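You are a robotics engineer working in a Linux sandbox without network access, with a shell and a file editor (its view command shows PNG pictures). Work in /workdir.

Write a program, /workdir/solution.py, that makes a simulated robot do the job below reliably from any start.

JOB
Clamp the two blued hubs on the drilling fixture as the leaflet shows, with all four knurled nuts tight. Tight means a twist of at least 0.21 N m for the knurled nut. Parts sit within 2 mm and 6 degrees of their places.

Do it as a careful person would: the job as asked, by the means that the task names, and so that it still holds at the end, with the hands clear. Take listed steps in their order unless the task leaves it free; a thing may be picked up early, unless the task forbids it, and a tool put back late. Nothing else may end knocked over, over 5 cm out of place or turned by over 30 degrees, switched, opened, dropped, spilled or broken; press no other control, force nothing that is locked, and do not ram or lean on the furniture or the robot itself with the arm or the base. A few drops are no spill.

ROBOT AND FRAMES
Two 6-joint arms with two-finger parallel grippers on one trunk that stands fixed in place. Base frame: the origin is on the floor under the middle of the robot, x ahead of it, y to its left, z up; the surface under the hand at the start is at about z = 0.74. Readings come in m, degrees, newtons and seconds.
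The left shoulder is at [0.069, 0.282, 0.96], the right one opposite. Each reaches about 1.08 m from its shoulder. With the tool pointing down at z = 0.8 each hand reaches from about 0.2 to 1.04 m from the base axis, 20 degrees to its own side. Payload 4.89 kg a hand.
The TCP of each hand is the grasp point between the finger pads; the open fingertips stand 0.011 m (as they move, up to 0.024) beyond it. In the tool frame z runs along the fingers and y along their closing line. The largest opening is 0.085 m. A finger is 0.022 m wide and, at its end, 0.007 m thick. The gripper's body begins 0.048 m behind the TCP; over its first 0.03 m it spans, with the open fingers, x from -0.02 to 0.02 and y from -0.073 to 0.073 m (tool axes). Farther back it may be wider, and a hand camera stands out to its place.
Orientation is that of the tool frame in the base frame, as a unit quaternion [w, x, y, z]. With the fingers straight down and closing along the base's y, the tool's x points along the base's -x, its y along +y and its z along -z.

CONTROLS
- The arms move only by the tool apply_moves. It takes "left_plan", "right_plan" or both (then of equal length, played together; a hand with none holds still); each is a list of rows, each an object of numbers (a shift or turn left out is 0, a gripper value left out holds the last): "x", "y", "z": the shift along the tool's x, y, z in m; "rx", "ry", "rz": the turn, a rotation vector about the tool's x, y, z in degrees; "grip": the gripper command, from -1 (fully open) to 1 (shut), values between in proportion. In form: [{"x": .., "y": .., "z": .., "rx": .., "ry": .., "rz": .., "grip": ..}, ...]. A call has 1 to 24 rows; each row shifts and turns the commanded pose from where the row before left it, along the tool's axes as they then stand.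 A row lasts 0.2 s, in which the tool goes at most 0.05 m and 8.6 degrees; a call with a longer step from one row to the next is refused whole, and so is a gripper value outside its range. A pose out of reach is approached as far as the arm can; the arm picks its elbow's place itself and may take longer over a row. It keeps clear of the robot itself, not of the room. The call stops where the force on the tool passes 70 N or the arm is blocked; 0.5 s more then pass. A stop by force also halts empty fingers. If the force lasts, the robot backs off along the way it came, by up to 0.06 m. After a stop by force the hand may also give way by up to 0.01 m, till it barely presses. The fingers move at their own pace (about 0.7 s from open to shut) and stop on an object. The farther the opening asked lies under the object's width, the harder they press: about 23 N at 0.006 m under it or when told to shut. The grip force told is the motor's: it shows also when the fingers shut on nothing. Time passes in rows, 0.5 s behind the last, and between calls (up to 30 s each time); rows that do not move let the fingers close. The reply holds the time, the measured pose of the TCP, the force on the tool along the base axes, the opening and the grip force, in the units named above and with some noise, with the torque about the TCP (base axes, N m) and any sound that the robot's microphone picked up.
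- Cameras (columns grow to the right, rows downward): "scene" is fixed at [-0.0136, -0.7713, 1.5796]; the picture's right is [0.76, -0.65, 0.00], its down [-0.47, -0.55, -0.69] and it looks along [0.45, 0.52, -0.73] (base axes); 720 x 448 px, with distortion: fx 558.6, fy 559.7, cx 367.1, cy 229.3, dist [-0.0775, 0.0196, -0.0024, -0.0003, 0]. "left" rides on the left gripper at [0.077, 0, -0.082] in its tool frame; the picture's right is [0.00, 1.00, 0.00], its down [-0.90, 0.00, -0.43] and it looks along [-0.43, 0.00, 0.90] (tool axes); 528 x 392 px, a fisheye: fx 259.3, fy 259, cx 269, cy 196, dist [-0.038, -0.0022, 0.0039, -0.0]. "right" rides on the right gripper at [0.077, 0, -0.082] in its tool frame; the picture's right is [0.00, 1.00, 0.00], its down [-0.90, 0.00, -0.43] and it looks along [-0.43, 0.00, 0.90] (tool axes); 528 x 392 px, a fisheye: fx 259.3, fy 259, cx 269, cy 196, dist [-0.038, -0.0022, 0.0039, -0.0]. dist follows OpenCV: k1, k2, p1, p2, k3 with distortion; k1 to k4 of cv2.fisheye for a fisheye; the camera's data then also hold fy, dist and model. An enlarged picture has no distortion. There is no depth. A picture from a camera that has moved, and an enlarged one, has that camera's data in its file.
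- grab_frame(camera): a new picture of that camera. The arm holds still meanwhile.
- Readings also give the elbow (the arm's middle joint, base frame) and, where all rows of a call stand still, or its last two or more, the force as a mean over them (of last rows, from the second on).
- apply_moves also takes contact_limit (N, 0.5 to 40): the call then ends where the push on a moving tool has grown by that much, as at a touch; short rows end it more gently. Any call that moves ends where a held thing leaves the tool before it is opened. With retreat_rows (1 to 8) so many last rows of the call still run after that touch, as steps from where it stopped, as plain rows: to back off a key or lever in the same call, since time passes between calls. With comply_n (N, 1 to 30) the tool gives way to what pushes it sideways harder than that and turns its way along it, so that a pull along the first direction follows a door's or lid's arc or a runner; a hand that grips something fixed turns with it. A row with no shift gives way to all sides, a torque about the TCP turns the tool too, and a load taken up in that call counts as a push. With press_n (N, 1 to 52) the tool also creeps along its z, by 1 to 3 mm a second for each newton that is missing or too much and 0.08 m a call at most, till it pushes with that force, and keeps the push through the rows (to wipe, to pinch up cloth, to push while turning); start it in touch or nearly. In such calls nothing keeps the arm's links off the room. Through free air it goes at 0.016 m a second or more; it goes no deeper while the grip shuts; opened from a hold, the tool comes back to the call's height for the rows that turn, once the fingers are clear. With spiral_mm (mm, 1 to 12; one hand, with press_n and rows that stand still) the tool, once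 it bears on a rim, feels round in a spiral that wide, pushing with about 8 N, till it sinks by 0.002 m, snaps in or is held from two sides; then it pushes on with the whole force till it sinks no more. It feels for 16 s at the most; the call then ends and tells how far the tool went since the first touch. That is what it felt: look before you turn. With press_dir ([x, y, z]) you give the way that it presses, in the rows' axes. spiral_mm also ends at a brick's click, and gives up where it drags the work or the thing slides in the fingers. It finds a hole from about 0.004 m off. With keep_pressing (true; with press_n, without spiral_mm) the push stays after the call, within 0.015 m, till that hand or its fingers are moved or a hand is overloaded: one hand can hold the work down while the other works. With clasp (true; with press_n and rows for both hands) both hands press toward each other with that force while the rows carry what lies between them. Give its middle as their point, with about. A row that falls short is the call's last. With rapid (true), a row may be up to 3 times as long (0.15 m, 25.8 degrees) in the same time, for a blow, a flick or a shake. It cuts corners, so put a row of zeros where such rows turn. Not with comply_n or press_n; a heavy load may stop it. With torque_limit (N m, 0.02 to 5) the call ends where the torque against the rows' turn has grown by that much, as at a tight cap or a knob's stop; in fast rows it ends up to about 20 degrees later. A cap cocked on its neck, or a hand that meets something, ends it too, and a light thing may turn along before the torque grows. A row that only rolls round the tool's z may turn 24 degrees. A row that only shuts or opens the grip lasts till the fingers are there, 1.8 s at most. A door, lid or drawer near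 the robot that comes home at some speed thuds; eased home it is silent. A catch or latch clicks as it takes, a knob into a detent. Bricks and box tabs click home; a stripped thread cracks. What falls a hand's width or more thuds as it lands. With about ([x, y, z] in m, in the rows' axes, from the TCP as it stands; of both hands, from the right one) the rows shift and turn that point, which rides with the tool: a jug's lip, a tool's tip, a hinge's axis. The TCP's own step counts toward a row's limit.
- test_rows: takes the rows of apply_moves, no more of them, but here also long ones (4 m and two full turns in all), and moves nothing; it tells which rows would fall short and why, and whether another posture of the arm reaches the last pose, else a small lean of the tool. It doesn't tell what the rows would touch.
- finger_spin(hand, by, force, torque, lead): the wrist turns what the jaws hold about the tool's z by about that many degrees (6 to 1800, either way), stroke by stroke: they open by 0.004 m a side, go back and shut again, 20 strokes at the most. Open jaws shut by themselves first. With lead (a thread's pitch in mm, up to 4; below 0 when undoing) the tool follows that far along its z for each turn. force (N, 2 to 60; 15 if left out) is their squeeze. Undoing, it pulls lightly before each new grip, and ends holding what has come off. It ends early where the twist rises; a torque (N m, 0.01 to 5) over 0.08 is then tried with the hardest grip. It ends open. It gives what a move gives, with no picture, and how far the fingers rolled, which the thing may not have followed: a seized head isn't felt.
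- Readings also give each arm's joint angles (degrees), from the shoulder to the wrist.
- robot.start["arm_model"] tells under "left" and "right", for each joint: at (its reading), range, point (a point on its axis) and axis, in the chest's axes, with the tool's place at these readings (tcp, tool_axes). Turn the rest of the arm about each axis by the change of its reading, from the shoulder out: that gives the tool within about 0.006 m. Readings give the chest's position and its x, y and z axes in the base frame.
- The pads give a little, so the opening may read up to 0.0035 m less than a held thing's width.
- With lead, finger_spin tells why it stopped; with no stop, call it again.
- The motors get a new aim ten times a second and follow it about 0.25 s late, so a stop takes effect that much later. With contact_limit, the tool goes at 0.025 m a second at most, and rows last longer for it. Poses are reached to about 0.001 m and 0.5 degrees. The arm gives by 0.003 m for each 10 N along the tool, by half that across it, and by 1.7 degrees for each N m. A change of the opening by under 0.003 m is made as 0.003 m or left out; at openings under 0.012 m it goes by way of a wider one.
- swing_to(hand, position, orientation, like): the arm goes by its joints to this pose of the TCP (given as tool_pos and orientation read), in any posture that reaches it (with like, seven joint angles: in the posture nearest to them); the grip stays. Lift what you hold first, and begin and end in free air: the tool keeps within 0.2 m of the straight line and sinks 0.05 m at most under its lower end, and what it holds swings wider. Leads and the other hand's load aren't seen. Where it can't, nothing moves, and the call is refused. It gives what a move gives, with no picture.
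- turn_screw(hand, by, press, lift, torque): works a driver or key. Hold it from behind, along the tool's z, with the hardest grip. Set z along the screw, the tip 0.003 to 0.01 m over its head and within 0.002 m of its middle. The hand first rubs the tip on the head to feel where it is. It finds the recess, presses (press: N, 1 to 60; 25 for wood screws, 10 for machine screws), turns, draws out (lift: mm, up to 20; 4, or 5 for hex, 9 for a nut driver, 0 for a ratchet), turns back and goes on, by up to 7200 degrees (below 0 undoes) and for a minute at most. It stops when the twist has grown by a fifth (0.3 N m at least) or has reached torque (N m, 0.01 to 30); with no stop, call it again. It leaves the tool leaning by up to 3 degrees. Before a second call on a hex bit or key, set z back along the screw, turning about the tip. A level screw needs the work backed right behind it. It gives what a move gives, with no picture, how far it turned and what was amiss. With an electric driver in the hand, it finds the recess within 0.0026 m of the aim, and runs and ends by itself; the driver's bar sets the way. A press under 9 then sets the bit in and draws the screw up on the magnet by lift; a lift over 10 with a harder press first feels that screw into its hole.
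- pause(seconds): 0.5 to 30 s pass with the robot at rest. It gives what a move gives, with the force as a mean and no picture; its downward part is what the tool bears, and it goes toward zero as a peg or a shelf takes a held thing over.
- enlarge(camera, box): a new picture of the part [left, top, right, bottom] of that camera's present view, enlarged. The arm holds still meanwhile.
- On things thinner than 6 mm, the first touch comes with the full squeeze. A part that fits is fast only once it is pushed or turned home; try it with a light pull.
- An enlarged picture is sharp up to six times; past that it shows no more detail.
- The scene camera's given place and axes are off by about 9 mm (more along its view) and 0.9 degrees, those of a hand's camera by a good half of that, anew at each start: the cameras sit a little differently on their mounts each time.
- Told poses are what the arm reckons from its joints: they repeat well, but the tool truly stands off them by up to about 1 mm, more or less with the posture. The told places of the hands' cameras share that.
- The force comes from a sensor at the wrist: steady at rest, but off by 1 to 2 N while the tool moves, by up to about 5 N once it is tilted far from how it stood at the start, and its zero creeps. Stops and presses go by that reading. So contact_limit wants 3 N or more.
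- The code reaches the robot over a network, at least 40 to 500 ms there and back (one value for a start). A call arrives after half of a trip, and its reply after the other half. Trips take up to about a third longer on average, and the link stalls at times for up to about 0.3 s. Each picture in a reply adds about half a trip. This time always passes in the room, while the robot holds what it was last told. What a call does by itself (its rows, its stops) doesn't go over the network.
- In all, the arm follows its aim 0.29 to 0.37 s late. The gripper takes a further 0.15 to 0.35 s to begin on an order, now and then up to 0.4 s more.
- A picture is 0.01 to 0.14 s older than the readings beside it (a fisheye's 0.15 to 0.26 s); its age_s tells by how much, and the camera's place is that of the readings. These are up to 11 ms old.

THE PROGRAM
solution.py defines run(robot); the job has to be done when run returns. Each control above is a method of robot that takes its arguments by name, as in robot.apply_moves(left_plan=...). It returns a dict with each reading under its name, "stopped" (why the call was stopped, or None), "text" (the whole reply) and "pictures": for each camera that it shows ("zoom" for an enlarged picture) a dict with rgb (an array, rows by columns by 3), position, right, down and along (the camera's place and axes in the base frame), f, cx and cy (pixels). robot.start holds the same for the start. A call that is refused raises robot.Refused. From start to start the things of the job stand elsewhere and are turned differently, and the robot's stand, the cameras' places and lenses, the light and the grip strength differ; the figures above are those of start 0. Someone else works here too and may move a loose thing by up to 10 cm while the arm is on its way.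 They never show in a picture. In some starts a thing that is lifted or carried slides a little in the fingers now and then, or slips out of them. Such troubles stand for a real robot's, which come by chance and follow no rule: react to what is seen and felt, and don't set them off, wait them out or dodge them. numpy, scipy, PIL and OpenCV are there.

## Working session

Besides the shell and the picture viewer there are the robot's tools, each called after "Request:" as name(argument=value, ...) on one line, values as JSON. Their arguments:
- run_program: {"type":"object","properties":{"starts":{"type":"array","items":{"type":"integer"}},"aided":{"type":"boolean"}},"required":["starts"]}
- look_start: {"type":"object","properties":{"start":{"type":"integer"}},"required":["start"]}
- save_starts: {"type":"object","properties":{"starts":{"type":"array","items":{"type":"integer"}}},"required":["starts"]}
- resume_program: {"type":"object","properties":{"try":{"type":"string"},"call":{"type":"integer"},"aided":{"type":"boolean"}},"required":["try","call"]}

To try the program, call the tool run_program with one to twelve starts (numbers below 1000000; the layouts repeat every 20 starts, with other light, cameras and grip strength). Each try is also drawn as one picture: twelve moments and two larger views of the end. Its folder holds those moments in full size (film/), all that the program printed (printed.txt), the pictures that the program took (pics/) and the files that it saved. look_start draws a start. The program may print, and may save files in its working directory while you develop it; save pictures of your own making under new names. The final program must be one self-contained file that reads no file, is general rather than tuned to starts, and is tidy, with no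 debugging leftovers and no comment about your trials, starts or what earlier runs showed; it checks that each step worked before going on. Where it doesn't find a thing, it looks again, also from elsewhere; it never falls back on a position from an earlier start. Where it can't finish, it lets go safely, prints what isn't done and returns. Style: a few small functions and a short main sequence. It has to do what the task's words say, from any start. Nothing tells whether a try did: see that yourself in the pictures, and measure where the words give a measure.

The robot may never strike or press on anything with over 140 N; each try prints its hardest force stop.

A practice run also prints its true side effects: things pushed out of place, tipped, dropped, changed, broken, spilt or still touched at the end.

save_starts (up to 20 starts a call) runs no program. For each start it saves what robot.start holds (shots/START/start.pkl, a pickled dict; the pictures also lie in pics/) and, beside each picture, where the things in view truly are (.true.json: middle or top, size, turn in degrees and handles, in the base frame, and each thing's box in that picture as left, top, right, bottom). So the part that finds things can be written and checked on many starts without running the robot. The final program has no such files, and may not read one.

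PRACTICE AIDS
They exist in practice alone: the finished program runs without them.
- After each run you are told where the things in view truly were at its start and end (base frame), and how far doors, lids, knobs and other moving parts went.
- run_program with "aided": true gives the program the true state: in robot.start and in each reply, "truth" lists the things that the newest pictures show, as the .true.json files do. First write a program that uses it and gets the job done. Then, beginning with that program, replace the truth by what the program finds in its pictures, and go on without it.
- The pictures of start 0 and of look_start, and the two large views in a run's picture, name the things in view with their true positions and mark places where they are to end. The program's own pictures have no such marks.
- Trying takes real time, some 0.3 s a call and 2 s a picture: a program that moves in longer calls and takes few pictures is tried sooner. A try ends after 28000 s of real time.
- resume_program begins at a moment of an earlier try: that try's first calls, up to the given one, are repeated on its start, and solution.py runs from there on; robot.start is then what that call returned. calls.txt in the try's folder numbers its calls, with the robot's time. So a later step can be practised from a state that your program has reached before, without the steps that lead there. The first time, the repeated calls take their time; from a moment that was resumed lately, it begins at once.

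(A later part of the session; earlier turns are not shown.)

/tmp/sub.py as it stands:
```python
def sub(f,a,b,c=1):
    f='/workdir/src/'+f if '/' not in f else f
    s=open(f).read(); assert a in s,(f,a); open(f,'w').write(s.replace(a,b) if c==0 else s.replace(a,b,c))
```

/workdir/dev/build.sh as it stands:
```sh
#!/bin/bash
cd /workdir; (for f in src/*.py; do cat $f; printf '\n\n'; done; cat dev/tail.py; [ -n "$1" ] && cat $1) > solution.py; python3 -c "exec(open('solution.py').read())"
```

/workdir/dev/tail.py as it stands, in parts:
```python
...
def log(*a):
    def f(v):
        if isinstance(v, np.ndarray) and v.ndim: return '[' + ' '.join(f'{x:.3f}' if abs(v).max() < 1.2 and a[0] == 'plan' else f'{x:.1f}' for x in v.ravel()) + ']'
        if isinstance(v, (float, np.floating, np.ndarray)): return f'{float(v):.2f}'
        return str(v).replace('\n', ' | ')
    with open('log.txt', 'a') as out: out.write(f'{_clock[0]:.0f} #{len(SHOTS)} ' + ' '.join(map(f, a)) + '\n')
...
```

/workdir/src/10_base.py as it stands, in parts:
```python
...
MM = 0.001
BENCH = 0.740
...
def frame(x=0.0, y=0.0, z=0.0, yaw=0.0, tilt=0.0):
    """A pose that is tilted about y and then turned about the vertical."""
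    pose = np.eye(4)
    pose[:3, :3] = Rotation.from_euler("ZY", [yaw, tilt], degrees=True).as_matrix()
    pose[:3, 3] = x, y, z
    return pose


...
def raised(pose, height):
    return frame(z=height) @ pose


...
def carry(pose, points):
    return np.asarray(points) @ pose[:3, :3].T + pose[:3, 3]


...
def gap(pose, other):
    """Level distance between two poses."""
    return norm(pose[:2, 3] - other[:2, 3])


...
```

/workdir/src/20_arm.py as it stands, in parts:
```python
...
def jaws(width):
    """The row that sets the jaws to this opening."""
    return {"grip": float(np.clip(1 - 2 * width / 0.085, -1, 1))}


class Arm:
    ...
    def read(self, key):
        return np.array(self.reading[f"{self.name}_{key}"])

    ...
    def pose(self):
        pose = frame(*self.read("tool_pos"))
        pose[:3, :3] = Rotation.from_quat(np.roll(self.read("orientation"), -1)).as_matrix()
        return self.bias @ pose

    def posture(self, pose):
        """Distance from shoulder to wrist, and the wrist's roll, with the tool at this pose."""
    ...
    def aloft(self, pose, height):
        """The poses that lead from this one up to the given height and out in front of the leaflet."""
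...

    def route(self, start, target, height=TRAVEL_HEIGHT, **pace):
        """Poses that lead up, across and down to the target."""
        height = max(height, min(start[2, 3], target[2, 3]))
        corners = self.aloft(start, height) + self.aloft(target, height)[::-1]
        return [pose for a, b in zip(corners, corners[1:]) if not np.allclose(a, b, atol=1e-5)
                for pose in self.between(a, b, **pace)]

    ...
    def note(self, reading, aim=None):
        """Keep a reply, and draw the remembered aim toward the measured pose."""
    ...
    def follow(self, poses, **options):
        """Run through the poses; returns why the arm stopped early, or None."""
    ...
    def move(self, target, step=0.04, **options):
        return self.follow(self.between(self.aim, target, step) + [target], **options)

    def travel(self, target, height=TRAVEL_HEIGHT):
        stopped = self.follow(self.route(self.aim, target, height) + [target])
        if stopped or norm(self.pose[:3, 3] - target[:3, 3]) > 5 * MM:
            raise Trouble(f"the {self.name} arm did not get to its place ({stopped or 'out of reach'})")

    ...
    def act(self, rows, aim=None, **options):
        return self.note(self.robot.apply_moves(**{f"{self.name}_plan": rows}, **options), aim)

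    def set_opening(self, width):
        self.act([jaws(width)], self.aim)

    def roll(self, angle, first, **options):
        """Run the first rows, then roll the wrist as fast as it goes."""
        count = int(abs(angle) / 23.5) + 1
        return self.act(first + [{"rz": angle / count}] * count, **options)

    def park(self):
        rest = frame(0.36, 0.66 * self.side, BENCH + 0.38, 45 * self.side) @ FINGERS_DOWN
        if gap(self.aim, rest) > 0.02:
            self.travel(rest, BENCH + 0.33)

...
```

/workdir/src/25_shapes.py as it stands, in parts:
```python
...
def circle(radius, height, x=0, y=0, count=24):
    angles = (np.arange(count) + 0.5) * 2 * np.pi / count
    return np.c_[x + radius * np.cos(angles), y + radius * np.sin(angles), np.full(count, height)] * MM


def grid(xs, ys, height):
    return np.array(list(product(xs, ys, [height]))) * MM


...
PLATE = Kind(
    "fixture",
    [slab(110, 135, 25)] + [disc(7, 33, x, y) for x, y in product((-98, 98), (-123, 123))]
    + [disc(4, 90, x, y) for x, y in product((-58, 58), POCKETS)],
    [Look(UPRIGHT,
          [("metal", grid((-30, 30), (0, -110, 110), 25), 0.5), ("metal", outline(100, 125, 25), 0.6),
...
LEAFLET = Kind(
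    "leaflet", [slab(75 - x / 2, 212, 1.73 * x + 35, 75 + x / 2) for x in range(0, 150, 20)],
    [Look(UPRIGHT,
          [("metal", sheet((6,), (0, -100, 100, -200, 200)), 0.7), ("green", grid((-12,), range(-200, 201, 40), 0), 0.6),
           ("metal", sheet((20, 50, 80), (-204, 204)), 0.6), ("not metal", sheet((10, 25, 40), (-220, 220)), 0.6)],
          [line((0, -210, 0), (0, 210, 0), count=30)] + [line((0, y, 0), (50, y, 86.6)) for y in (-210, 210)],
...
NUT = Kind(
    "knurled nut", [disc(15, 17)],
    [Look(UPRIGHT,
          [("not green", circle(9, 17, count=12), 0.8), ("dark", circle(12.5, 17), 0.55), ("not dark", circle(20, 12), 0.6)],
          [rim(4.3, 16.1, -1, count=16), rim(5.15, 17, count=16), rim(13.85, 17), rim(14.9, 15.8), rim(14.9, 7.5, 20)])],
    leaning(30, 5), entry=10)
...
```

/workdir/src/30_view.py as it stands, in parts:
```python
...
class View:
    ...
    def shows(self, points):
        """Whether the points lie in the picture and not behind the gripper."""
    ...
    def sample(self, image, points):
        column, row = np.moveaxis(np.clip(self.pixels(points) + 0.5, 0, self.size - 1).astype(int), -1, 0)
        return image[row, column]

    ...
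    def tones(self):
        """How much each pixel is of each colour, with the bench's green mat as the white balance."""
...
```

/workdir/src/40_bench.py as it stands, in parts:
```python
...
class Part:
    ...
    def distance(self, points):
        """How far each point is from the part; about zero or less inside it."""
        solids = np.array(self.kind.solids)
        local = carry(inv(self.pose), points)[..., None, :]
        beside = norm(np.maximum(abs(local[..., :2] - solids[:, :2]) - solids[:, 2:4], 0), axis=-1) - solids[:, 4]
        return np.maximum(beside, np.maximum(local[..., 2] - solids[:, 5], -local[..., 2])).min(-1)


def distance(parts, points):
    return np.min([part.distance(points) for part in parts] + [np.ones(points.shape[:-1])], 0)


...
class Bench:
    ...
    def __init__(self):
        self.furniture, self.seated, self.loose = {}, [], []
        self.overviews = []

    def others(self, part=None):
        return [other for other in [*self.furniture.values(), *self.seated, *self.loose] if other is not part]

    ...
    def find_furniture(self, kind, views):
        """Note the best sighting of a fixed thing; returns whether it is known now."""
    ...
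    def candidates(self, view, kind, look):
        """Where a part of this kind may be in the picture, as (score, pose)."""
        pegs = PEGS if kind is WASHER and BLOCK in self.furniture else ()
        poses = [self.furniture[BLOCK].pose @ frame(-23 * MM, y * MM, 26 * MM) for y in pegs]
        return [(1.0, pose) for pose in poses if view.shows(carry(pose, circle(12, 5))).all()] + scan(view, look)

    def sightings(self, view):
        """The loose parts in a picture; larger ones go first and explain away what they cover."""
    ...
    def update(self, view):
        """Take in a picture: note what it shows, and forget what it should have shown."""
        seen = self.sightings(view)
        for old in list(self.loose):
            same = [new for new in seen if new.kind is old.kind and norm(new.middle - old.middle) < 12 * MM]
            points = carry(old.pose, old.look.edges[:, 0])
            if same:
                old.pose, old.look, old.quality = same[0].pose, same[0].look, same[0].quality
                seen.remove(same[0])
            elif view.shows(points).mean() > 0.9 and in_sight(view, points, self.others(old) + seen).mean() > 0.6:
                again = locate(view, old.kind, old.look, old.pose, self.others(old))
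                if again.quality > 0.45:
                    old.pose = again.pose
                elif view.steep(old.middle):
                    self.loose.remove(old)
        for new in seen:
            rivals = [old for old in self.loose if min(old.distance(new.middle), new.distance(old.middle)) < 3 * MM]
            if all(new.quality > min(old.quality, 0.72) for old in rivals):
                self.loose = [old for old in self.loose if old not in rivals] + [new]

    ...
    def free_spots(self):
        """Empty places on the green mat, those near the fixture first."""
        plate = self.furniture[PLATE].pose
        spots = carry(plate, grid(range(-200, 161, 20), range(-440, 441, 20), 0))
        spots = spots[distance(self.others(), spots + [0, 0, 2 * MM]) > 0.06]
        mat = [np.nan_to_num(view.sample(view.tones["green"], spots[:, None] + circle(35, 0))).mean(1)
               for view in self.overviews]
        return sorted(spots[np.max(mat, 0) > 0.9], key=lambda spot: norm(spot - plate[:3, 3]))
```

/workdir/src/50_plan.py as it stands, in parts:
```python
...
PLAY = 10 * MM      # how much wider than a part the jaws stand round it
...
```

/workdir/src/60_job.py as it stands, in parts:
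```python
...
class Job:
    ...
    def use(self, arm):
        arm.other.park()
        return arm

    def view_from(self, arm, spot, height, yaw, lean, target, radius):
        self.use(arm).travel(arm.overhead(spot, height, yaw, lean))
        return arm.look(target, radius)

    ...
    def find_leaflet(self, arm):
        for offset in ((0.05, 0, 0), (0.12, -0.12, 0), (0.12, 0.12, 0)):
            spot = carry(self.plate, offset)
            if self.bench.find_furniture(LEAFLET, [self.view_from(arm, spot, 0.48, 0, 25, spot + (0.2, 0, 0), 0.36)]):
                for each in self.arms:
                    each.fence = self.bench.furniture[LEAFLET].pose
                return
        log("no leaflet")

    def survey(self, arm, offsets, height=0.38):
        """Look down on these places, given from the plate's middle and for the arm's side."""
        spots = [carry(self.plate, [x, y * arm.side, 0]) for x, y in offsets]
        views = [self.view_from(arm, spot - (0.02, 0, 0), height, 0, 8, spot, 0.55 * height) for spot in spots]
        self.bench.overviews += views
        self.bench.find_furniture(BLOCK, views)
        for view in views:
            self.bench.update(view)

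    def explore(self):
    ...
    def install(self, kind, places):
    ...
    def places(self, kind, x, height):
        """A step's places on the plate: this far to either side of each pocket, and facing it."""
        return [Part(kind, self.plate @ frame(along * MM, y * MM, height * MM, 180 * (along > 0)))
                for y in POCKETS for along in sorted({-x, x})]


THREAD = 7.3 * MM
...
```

View /tmp/m.png

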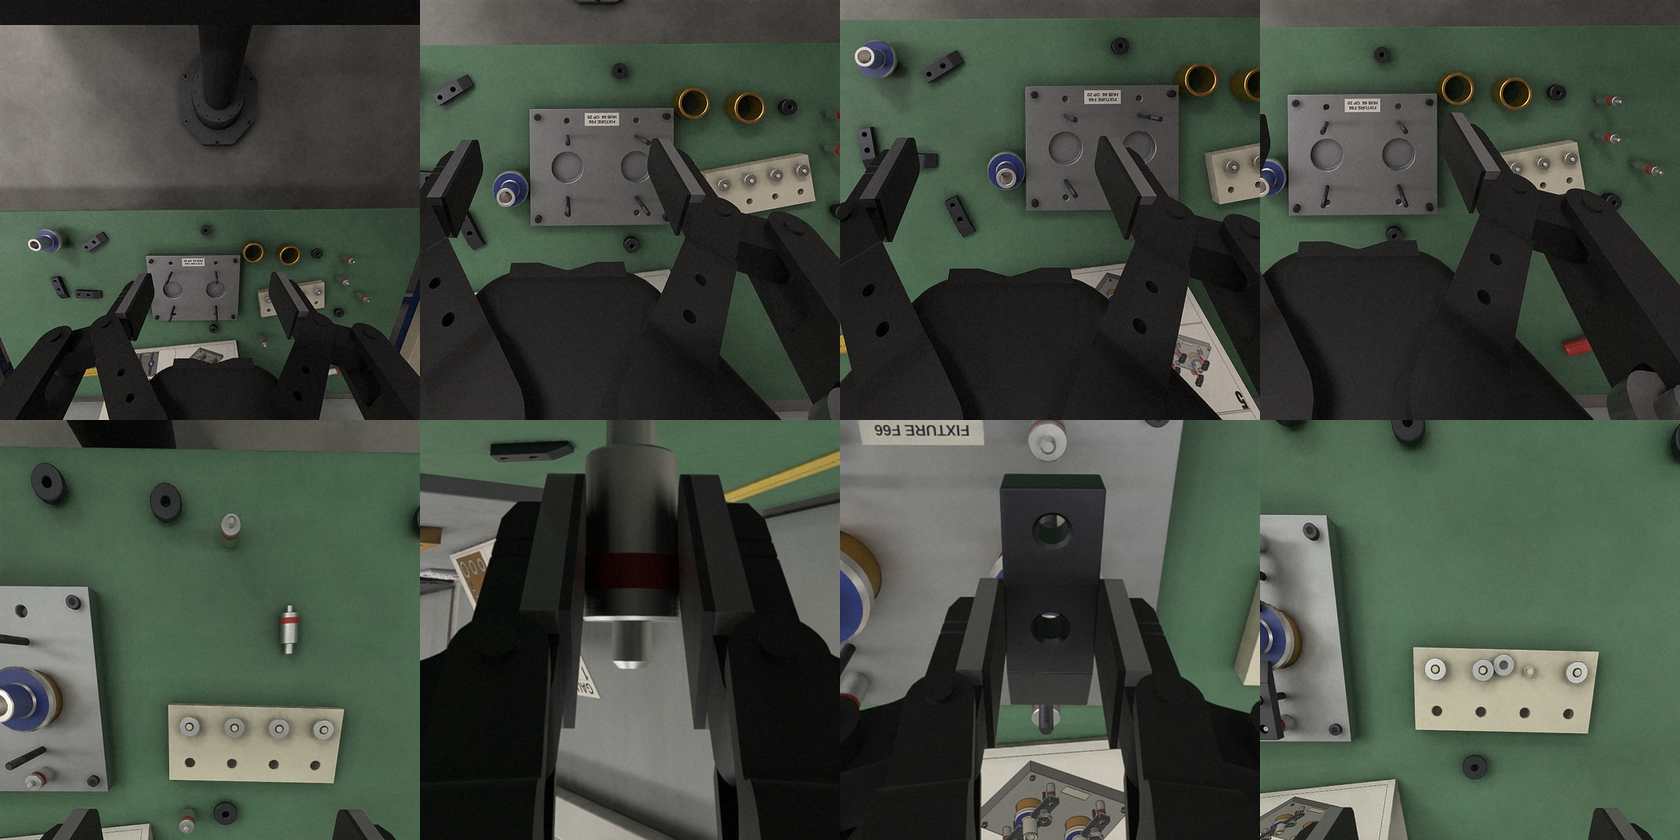

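```bash
cd /workdir; python3 - <<'E'
exec(open('/tmp/sub.py').read())
sub('20_arm.py','self.travel(rest, BENCH + 0.33)','self.travel(rest)')
sub('20_arm.py','''    def route(self, start, target, height=TRAVEL_HEIGHT, **pace):
        """Poses that lead up, across and down to the target."""
        height = max(height, min(start[2, 3], target[2, 3]))''','''    def route(self, start, target, **pace):
        """Poses that lead up, across and down to the target."""
        height = max(self.TRAVEL_HEIGHT, min(start[2, 3], target[2, 3]))''')
sub('20_arm.py','''    def travel(self, target, height=TRAVEL_HEIGHT):
        stopped = self.follow(self.route(self.aim, target, height) + [target])''','''    def travel(self, target):
        stopped = self.follow(self.route(self.aim, target) + [target])''')
sub('60_job.py','''        for offset in ((0.05, 0, 0), (0.12, -0.12, 0), (0.12, 0.12, 0)):
            spot = carry(self.plate, offset)
            if self.bench.find_furniture(LEAFLET, [self.view_from(arm, spot, 0.48, 0, 25, spot + (0.2, 0, 0), 0.36)]):
''','''        target = carry(self.plate, [0.24, 0, 0])
        for x, y, lean in ((-0.05, 0, -10), (-0.1, -0.12, -15), (0.05, 0, 25), (0, 0.12, 0)):
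            view = self.view_from(arm, carry(self.plate, [x, y, 0]), 0.46, 0, lean, target, 0.36)
            if self.bench.find_furniture(LEAFLET, [view]):
''')
sub('60_job.py','''        self.bench.overviews += views
''','')
sub('40_bench.py','''        self.overviews = []
''','''        self.spots = grid(range(200, 1001, 20), range(-700, 701, 20), BENCH / MM)
        self.on_mat = np.zeros(len(self.spots), bool)
''')
sub('40_bench.py','''        seen = self.sightings(view)
''','''        green = view.sample(view.tones["green"], self.spots[:, None] + circle(35, 0, count=12))
        self.on_mat |= view.shows(self.spots[:, None] + circle(35, 0, count=4)).all(1) & (green.mean(1) > 0.9)
        seen = self.sightings(view)
''')
s=open('src/40_bench.py').read(); a=s.index('        plate = self.furniture[PLATE].pose\n        spots')
s=s[:a]+'''        spots = self.spots[self.on_mat & (distance(self.others(), self.spots + [0, 0, 2 * MM]) > 0.06)]
        return sorted(spots, key=lambda spot: norm(spot - self.furniture[PLATE].pose[:3, 3]))
'''
open('src/40_bench.py','w').write(s)
sub('40_bench.py','''[(1.0, pose) for pose in poses''','''[(0.55, pose) for pose in poses''')
E
cat > /tmp/p.py <<'E'
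def _tight(self, nut):
    robot=self.robot; grip = NUT.grips[0]
    tool = raised(nut.pose, -THREAD) @ grip.tool
    arm = self.use(min(self.arms, key=lambda arm: arm.posture(tool)[0] - 0.15 * (gap(arm.aim, tool) < 0.05)))
    tool = tool @ frame(yaw=-160 - arm.posture(tool)[1])
    arm.travel(arm.aloft(tool, arm.TRAVEL_HEIGHT)[1]); arm.set_opening(grip.width + PLAY); arm.move(tool, 0.015)
    shut, free = jaws(grip.width - 9 * MM), jaws(grip.width + PLAY)
    def yaw():
        r=robot.grab_frame(camera=arm.name)
        t=r['truth']; t=t['things'] if isinstance(t,dict) else t
        return [(x['yaw'],x['centre'][2]) for x in t if 'nut' in x['name'] and x['centre'][2]>.8]
    def back(): arm.roll(-160 - arm.posture(arm.aim)[1], [free]); arm.move(tool)
    for k in range(6):
        arm.roll(322, [shut, {"z": 1.5 * MM}], torque_limit=0.2); back()
    log('pre',yaw())
    for k in range(6):
        st=arm.act([shut,{}]+[{"rz":5}]*22,torque_limit=0.08); arm.act([free]); log('slow',bool(st),arm.posture(arm.aim)[1],yaw()); back()
        if st: break
    def trial(sign,lim,step,n):
        r0=arm.posture(arm.aim)[1]; arm.act([shut,{},{}]); m0=arm.read('moment')[2]
        st=arm.act([{"rz":sign*step}]*n,torque_limit=lim); m1=arm.read('moment')[2]; g=arm.read('grip_force'); arm.act([free])
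        log('limit',sign,lim,step,bool(st),'rolled',arm.posture(arm.aim)[1]-r0,'M',m1-m0,g,yaw())
    for lim in (.12,.16,.2,.25,.3,.35,.4,.5): trial(1,lim,2,12)
    back(); trial(1,.5,8,12); trial(1,.7,23,4); back(); arm.roll(150,[free])
    r=robot.finger_spin(hand=arm.name, by=90, force=60, torque=0.5); arm.note(r); log('spin',r['stopped'],r['fingers rolled'],yaw())
    back(); arm.roll(280,[free])
    for lim in (.12,.16,.2,.25,.3,.35,.4,.5): trial(-1,lim,2,10)
    raise SystemError
Job.tighten=_tight
def _run(robot):
    job = Job(robot); job.explore(); job.install(NUT, job.places(NUT,58,80.5))
E
dev/build.sh /tmp/p.py
```

```text
(no output)
```

Request:
run_program(starts=[28,30,41,42], aided=true)

```text
start 28: the program ran to its end; ended at 356 s after 180 calls; force stops 0; side effects: none; picture: runs/022_start28/film.png
truly, at the start (base frame, m): nest ring middle [0.676, 0.071, 0.756], turned 75.0 degrees; blued hub middle [0.831, -0.27, 0.776], turned -172.0 degrees; nest ring middle [0.685, 0.174, 0.756], turned -32.0 degrees; blued hub middle [0.637, -0.49, 0.776], turned -164.0 degrees; heel post middle [0.823, 0.416, 0.765], turned 78.0 degrees; strap clamp middle [0.924, -0.355, 0.746], turned 116.0 degrees; thick washer middle [0.803, 0.275, 0.768], turned -80.0 degrees; heel post middle [0.765, 0.343, 0.765], turned -162.0 degrees; strap clamp middle [0.818, -0.435, 0.746], turned 176.0 degrees; thick washer middle [0.812, 0.226, 0.768], turned -80.0 degrees; heel post middle [0.987, 0.125, 0.765], turned -8.0 degrees; strap clamp middle [0.796, -0.52, 0.746], turned 99.0 degrees; thick washer middle [0.821, 0.177, 0.768], turned -80.0 degrees; heel post middle [0.699, 0.345, 0.765], turned -135.0 degrees; strap clamp middle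 [0.648, -0.384, 0.746], turned -149.0 degrees; thick washer middle [0.829, 0.128, 0.768], turned -80.0 degrees
truly, at the end (base frame, m): nest ring middle [0.676, 0.071, 0.756], turned 75.0 degrees; blued hub middle [0.831, -0.27, 0.776], turned -172.0 degrees; nest ring middle [0.685, 0.174, 0.756], turned -32.0 degrees; blued hub middle [0.637, -0.49, 0.776], turned -164.0 degrees; heel post middle [0.823, 0.416, 0.765], turned 78.0 degrees; strap clamp middle [0.924, -0.355, 0.746], turned 116.0 degrees; heel post middle [0.765, 0.343, 0.765], turned -162.0 degrees; strap clamp middle [0.818, -0.435, 0.746], turned 176.0 degrees; thick washer middle [0.812, 0.226, 0.768], turned -80.0 degrees; heel post middle [0.987, 0.125, 0.765], turned -8.0 degrees; strap clamp middle [0.796, -0.52, 0.746], turned 99.0 degrees; thick washer middle [0.821, 0.177, 0.768], turned -80.0 degrees; heel post middle [0.699, 0.345, 0.765], turned -135.0 degrees; strap clamp middle [0.648, -0.384, 0.746], turned -149.0 degrees; thick washer middle [0.829, 0.128, 0.768], turned -80.0 degrees; knurled nut middle [0.614, -0.063, 0.748], turned 77.0 degrees
n(plan.place)
    ~~~~~~~~~~~~^^^^^^^^^^^^
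  File "solution.py", line 1243, in _tight
    raise SystemError
SystemError

start 30: the program ran to its end; ended at 357 s after 181 calls; force stops 0; side effects: none; picture: runs/022_start30/film.png
truly, at the start (base frame, m): nest ring middle [0.286, 0.133, 0.756], turned 146.0 degrees; blued hub middle [0.382, -0.237, 0.776], turned 99.0 degrees; nest ring middle [0.357, 0.316, 0.756], turned 27.0 degrees; blued hub middle [0.501, -0.375, 0.776], turned 115.0 degrees; heel post middle [0.331, 0.236, 0.765], turned -152.0 degrees; strap clamp middle [0.291, -0.413, 0.746], turned -11.0 degrees; thick washer middle [0.492, 0.325, 0.768], turned -90.0 degrees; heel post middle [0.26, 0.203, 0.765], turned 30.0 degrees; strap clamp middle [0.488, -0.234, 0.746], turned -117.0 degrees; thick washer middle [0.492, 0.275, 0.768], turned -90.0 degrees; heel post middle [0.449, 0.179, 0.765], turned -172.0 degrees; strap clamp middle [0.628, -0.235, 0.746], turned 171.0 degrees; thick washer middle [0.492, 0.225, 0.768], turned -90.0 degrees; heel post middle [0.28, -0.063, 0.765], turned -115.0 degrees; strap clamp middle [0.425, -0.555, 0.746], turned -168.0 degrees; thick washer middle [0.492, 0.175, 0.768], turned -90.0 degrees
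truly, at the end (base frame, m): nest ring middle [0.286, 0.133, 0.756], turned 146.0 degrees; blued hub middle [0.382, -0.237, 0.776], turned 99.0 degrees; blued hub middle [0.501, -0.375, 0.776], turned 115.0 degrees; strap clamp middle [0.291, -0.413, 0.746], turned -11.0 degrees; strap clamp middle [0.488, -0.234, 0.746], turned -117.0 degrees; heel post middle [0.449, 0.179, 0.765], turned -172.0 degrees; strap clamp middle [0.628, -0.235, 0.746], turned 171.0 degrees; thick washer middle [0.492, 0.225, 0.768], turned -90.0 degrees; heel post middle [0.28, -0.063, 0.765], turned -115.0 degrees; strap clamp middle [0.425, -0.555, 0.746], turned -168.0 degrees; thick washer middle [0.492, 0.175, 0.768], turned -90.0 degrees; knurled nut middle [0.503, 0.015, 0.822], turned 167.0 degrees; knurled nut middle [0.6, 0.042, 0.748], turned -110.0 degrees; knurled nut middle [0.361, 0.148, 0.748], turned -163.0 degrees; parts board middle [0.515, 0.25, 0.757], turned -90.0 degrees; leaflet middle [0.784, 0.035, 0.873], turned -94.0 degrees
n(plan.place)
    ~~~~~~~~~~~~^^^^^^^^^^^^
  File "solution.py", line 1243, in _tight
    raise SystemError
SystemError

start 41: the program ran to its end; ended at 396 s after 184 calls; force stops 0; side effects: none; picture: runs/022_start41/film.png
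truly, at the start (base frame, m): nest ring middle [0.372, -0.028, 0.756], turned -104.0 degrees; blued hub middle [0.381, -0.459, 0.776], turned -37.0 degrees; nest ring middle [0.796, 0.15, 0.756], turned -42.0 degrees; blued hub middle [0.446, -0.313, 0.776], turned 63.0 degrees; heel post middle [0.42, 0.279, 0.765], turned -70.0 degrees; strap clamp middle [0.698, -0.227, 0.746], turned 171.0 degrees; thick washer middle [0.507, 0.257, 0.768], turned -82.0 degrees; heel post middle [0.471, 0.323, 0.765], turned 25.0 degrees; strap clamp middle [0.581, -0.329, 0.746], turned -17.0 degrees; thick washer middle [0.514, 0.207, 0.768], turned -82.0 degrees; heel post middle [0.549, 0.383, 0.765], turned 173.0 degrees; strap clamp middle [0.576, -0.562, 0.746], turned 15.0 degrees; thick washer middle [0.521, 0.158, 0.768], turned -82.0 degrees; heel post middle [0.683, -0.088, 0.765], turned 85.0 degrees; strap clamp middle [0.677, -0.407, 0.746], turned -87.0 degrees; thick washer middle [0.527, 0.108, 0.768], turned -82.0 degrees
truly, at the end (base frame, m): nest ring middle [0.372, -0.028, 0.756], turned -104.0 degrees; blued hub middle [0.381, -0.459, 0.776], turned -37.0 degrees; nest ring middle [0.796, 0.15, 0.756], turned -42.0 degrees; blued hub middle [0.446, -0.313, 0.776], turned 63.0 degrees; heel post middle [0.42, 0.279, 0.765], turned -70.0 degrees; strap clamp middle [0.698, -0.227, 0.746], turned 171.0 degrees; thick washer middle [0.507, 0.257, 0.768], turned -82.0 degrees; heel post middle [0.471, 0.323, 0.765], turned 25.0 degrees; strap clamp middle [0.581, -0.329, 0.746], turned -17.0 degrees; thick washer middle [0.514, 0.207, 0.768], turned -82.0 degrees; heel post middle [0.549, 0.383, 0.765], turned 173.0 degrees; strap clamp middle [0.576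, -0.562, 0.746], turned 15.0 degrees; thick washer middle [0.521, 0.158, 0.768], turned -82.0 degrees; heel post middle [0.683, -0.088, 0.765], turned 85.0 degrees; strap clamp middle [0.677, -0.407, 0.746], turned -87.0 degrees; thick washer middle [0.527, 0.108, 0.768], turned -82.0 degrees
n(plan.place)
    ~~~~~~~~~~~~^^^^^^^^^^^^
  File "solution.py", line 1243, in _tight
    raise SystemError
SystemError

start 42: the program ran to its end; ended at 382 s after 184 calls; force stops 0; side effects: none; picture: runs/022_start42/film.png
truly, at the start (base frame, m): nest ring middle [0.385, 0.128, 0.756], turned -118.0 degrees; blued hub middle [0.45, -0.372, 0.776], turned -88.0 degrees; nest ring middle [0.573, 0.369, 0.756], turned 29.0 degrees; blued hub middle [0.39, -0.489, 0.776], turned 53.0 degrees; heel post middle [0.671, 0.098, 0.765], turned 44.0 degrees; strap clamp middle [0.381, -0.281, 0.746], turned 155.0 degrees; thick washer middle [0.547, 0.213, 0.768], turned -93.0 degrees; heel post middle [0.8, 0.171, 0.765], turned 113.0 degrees; strap clamp middle [0.633, -0.379, 0.746], turned 86.0 degrees; thick washer middle [0.544, 0.164, 0.768], turned -93.0 degrees; heel post middle [0.399, -0.021, 0.765], turned 2.0 degrees; strap clamp middle [0.604, -0.525, 0.746], turned 10.0 degrees; thick washer middle [0.542, 0.114, 0.768], turned -93.0 degrees; heel post middle [0.468, 0.112, 0.765], turned -7.0 degrees; strap clamp middle [0.805, -0.426, 0.746], turned 97.0 degrees; thick washer middle [0.539, 0.064, 0.768], turned -93.0 degrees
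truly, at the end (base frame, m): nest ring middle [0.385, 0.128, 0.756], turned -118.0 degrees; blued hub middle [0.45, -0.372, 0.776], turned -88.0 degrees; nest ring middle [0.573, 0.369, 0.756], turned 29.0 degrees; blued hub middle [0.39, -0.489, 0.776], turned 53.0 degrees; heel post middle [0.671, 0.098, 0.765], turned 44.0 degrees; strap clamp middle [0.381, -0.281, 0.746], turned 155.0 degrees; thick washer middle [0.547, 0.213, 0.768], turned -93.0 degrees; heel post middle [0.8, 0.171, 0.765], turned 113.0 degrees; strap clamp middle [0.633, -0.379, 0.746], turned 86.0 degrees; thick washer middle [0.544, 0.164, 0.768], turned -93.0 degrees; heel post middle [0.399, -0.021, 0.765], turned 2.0 degrees; strap clamp middle [0.604, -0.525, 0.746], turned 10.0 degrees; thick washer middle [0.542, 0.114, 0.768], turned -93.0 degrees; heel post middle [0.468, 0.112, 0.765], turned -7.0 degrees; strap clamp middle [0.805, -0.426, 0.746], turned 97.0 degrees; thick washer middle [0.539, 0.064, 0.768], turned -93.0 degrees
n(plan.place)
    ~~~~~~~~~~~~^^^^^^^^^^^^
  File "solution.py", line 1243, in _tight
    raise SystemError
SystemError
```

```bash
cd /workdir; for d in runs/022*; do echo == $d; grep -vE '  fit|look|take|plan|Traceback' $d/log.txt | cut -c1-130; done
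```

```text
== runs/022_start28
36 #9 calibrated [795.1 -99.3] -0.12 -0.23 [-0.9 -0.1 -8.5] [87.2 83.3 86.6 73.0 85.4 80.1 84.6]
86 #20 calibrated [795.1 -99.6] 0.08 -0.05 [-2.5 -2.2 -12.2] [87.8 83.1 86.4 78.6 75.0 84.7 90.2]
99 #24 explored 2 2 4 3 4 4
119 #27 lower [-0.1 -0.1] False [0.5 0.1 0.1] [-0.1 0.9 5.5]
126 #28 confirm [0.2 0.0] 0.76
126 #28 pre []
126 #28 slow False -49.75 []
126 #28 slow True -61.93 []
126 #28 limit 1 0.12 2 True rolled 8.78 M -0.11 22.90 []
126 #28 limit 1 0.16 2 True rolled 2.31 M -0.11 24.70 []
126 #28 limit 1 0.20 2 True rolled 8.52 M -0.26 24.40 []
126 #28 limit 1 0.25 2 True rolled 2.57 M -0.25 24.40 []
126 #28 limit 1 0.30 2 True rolled 7.82 M -0.21 24.30 []
126 #28 limit 1 0.35 2 True rolled 4.73 M -0.09 25.10 []
126 #28 limit 1 0.40 2 False rolled 23.88 M 0.05 24.80 []
126 #28 limit 1 0.50 2 False rolled 23.96 M 0.16 25.00 []
126 #28 limit 1 0.50 8 False rolled 96.02 M 0.36 24.70 []
126 #28 limit 1 0.70 23 False rolled 92.14 M 0.28 25.00 []
126 #28 spin None 90.00 []
126 #28 limit -1 0.12 2 True rolled -7.30 M 0.29 23.20 []
126 #28 limit -1 0.16 2 True rolled -0.66 M 0.27 24.50 []
126 #28 limit -1 0.20 2 True rolled -0.82 M 0.22 24.40 []
126 #28 limit -1 0.25 2 True rolled -1.13 M 0.23 24.60 []
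126 #28 limit -1 0.30 2 True rolled -3.86 M 0.14 24.20 []
126 #28 limit -1 0.35 2 False rolled -20.07 M -0.11 24.70 []
126 #28 limit -1 0.40 2 False rolled -19.87 M 0.00 24.50 []
126 #28 limit -1 0.50 2 False rolled -19.92 M -0.01 24.20 []
126 #28 real 417.78 cpu 16.39 MB 353.54 (-1, -1) (-1, -1)
== runs/022_start30
35 #9 calibrated [444.3 -50.2] 0.08 0.30 [3.5 -1.3 5.9] [95.0 90.6 96.3 81.0 94.4 80.6 94.0]
89 #20 calibrated [444.8 -49.0] 0.03 0.09 [3.3 3.7 -5.5] [96.2 93.7 95.8 91.8 85.6 96.3 82.0]
104 #24 explored 2 2 4 4 4 4
123 #27 lower [-0.4 0.5] True [0.4 -0.5 0.0] [0.1 0.3 0.5]
131 #28 confirm [-0.0 -0.7] 0.71
131 #28 pre []
131 #28 slow False -49.63 []
131 #28 slow True -63.34 []
131 #28 limit 1 0.12 2 True rolled 5.79 M -0.10 31.60 []
131 #28 limit 1 0.16 2 True rolled 3.49 M -0.13 29.60 []
131 #28 limit 1 0.20 2 True rolled 4.00 M -0.13 29.60 []
131 #28 limit 1 0.25 2 True rolled 4.95 M -0.14 29.30 []
131 #28 limit 1 0.30 2 True rolled 3.78 M -0.16 29.30 []
131 #28 limit 1 0.35 2 True rolled 7.53 M -0.12 29.70 []
131 #28 limit 1 0.40 2 True rolled 1.47 M -0.05 29.30 []
131 #28 limit 1 0.50 2 False rolled 24.17 M 0.06 32.40 []
131 #28 limit 1 0.50 8 False rolled 95.85 M 0.34 30.90 []
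131 #28 limit 1 0.70 23 False rolled 92.04 M 0.33 33.10 []
131 #28 spin the twist at the wrist rose to the torque asked for 0.00 []
131 #28 limit -1 0.12 2 True rolled -0.38 M 0.31 32.90 []
131 #28 limit -1 0.16 2 True rolled -0.47 M 0.32 32.20 []
131 #28 limit -1 0.20 2 True rolled -11.13 M 0.29 30.20 []
131 #28 limit -1 0.25 2 True rolled -1.63 M 0.23 29.00 []
131 #28 limit -1 0.30 2 False rolled -19.75 M -0.13 29.30 []
131 #28 limit -1 0.35 2 False rolled -20.28 M -0.01 29.10 []
131 #28 limit -1 0.40 2 False rolled -19.81 M -0.04 28.80 []
131 #28 limit -1 0.50 2 False rolled -20.14 M -0.04 28.50 []
131 #28 real 437.55 cpu 17.80 MB 349.03 (-1, -1) (-1, -1)
== runs/022_start41
38 #9 calibrated [544.7 -149.4] -0.02 -0.21 [-3.8 1.7 3.8] [95.9 91.6 95.8 81.7 96.0 82.7 96.8]
95 #20 calibrated [545.0 -150.3] -0.03 0.13 [-0.8 0.1 -12.8] [94.6 90.2 93.3 89.0 80.0 89.6 71.2]
112 #24 explored 2 2 4 4 4 4
134 #27 lower [0.7 0.4] True [0.2 -0.2 0.1] [0.1 -0.1 0.0]
143 #28 confirm [0.3 -0.1] 0.72
143 #28 pre []
143 #28 slow False -49.78 []
143 #28 slow True -63.41 []
143 #28 limit 1 0.12 2 True rolled 4.22 M -0.09 33.50 []
143 #28 limit 1 0.16 2 True rolled 2.20 M -0.13 30.30 []
143 #28 limit 1 0.20 2 True rolled 3.36 M -0.17 30.50 []
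143 #28 limit 1 0.25 2 True rolled 1.88 M -0.25 31.10 []
143 #28 limit 1 0.30 2 True rolled 3.40 M -0.19 30.50 []
143 #28 limit 1 0.35 2 True rolled 5.52 M -0.13 30.10 []
143 #28 limit 1 0.40 2 True rolled 2.00 M -0.06 31.30 []
143 #28 limit 1 0.50 2 False rolled 23.74 M 0.06 33.70 []
143 #28 limit 1 0.50 8 True rolled 22.98 M -0.03 36.50 []
143 #28 limit 1 0.70 23 False rolled 91.82 M 0.52 37.50 []
143 #28 spin None 90.00 []
143 #28 limit -1 0.12 2 True rolled 0.03 M 0.16 37.90 []
143 #28 limit -1 0.16 2 True rolled 0.01 M 0.14 38.00 []
143 #28 limit -1 0.20 2 True rolled -0.16 M 0.12 37.80 []
143 #28 limit -1 0.25 2 True rolled -0.49 M 0.05 38.20 []
143 #28 limit -1 0.30 2 False rolled -19.84 M -0.05 27.30 []
143 #28 limit -1 0.35 2 False rolled -19.97 M -0.01 34.20 []
143 #28 limit -1 0.40 2 False rolled -19.85 M 0.01 34.10 []
143 #28 limit -1 0.50 2 False rolled -19.96 M -0.02 30.10 []
143 #28 real 491.94 cpu 18.17 MB 355.01 (-1, -1) (-1, -1)
== runs/022_start42
37 #9 calibrated [544.8 -149.6] -0.01 0.01 [1.6 1.2 -5.1] [96.3 92.2 96.6 82.5 95.7 84.9 95.8]
93 #20 calibrated [545.0 -150.2] -0.06 0.19 [-2.9 -4.2 -8.4] [96.0 92.0 96.1 94.4 81.7 95.2 76.7]
109 #24 explored 2 2 4 4 4 4
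131 #27 lower [-1.1 -0.2] False [-0.4 -0.6 -0.1] [-0.6 1.0 6.5]
139 #28 confirm [-0.2 -0.5] 0.75
139 #28 pre []
139 #28 slow False -49.99 []
139 #28 slow True -54.20 []
139 #28 limit 1 0.12 2 True rolled 3.07 M -0.13 22.10 []
139 #28 limit 1 0.16 2 True rolled 1.96 M -0.11 22.50 []
139 #28 limit 1 0.20 2 True rolled 1.40 M -0.09 21.70 []
139 #28 limit 1 0.25 2 True rolled 3.84 M -0.10 22.00 []
139 #28 limit 1 0.30 2 False rolled 23.51 M 0.26 19.60 []
139 #28 limit 1 0.35 2 True rolled 8.96 M 0.00 23.00 []
139 #28 limit 1 0.40 2 False rolled 24.08 M -0.03 21.70 []
139 #28 limit 1 0.50 2 False rolled 23.94 M 0.16 23.00 []
139 #28 limit 1 0.50 8 False rolled 95.61 M -0.02 20.30 []
139 #28 limit 1 0.70 23 False rolled 92.70 M 0.10 21.70 []
139 #28 spin None 90.00 []
139 #28 limit -1 0.12 2 True rolled 0.01 M 0.17 21.90 []
139 #28 limit -1 0.16 2 True rolled -0.48 M 0.18 21.90 []
139 #28 limit -1 0.20 2 True rolled -0.85 M 0.22 22.10 []
139 #28 limit -1 0.25 2 True rolled -0.77 M 0.19 22.10 []
139 #28 limit -1 0.30 2 False rolled -20.33 M -0.09 21.70 []
139 #28 limit -1 0.35 2 False rolled -19.88 M -0.06 21.90 []
139 #28 limit -1 0.40 2 False rolled -19.89 M 0.00 21.50 []
139 #28 limit -1 0.50 2 False rolled -19.91 M -0.05 22.10 []
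139 #28 real 463.48 cpu 18.70 MB 357.06 (-1, -1) (-1, -1)
```

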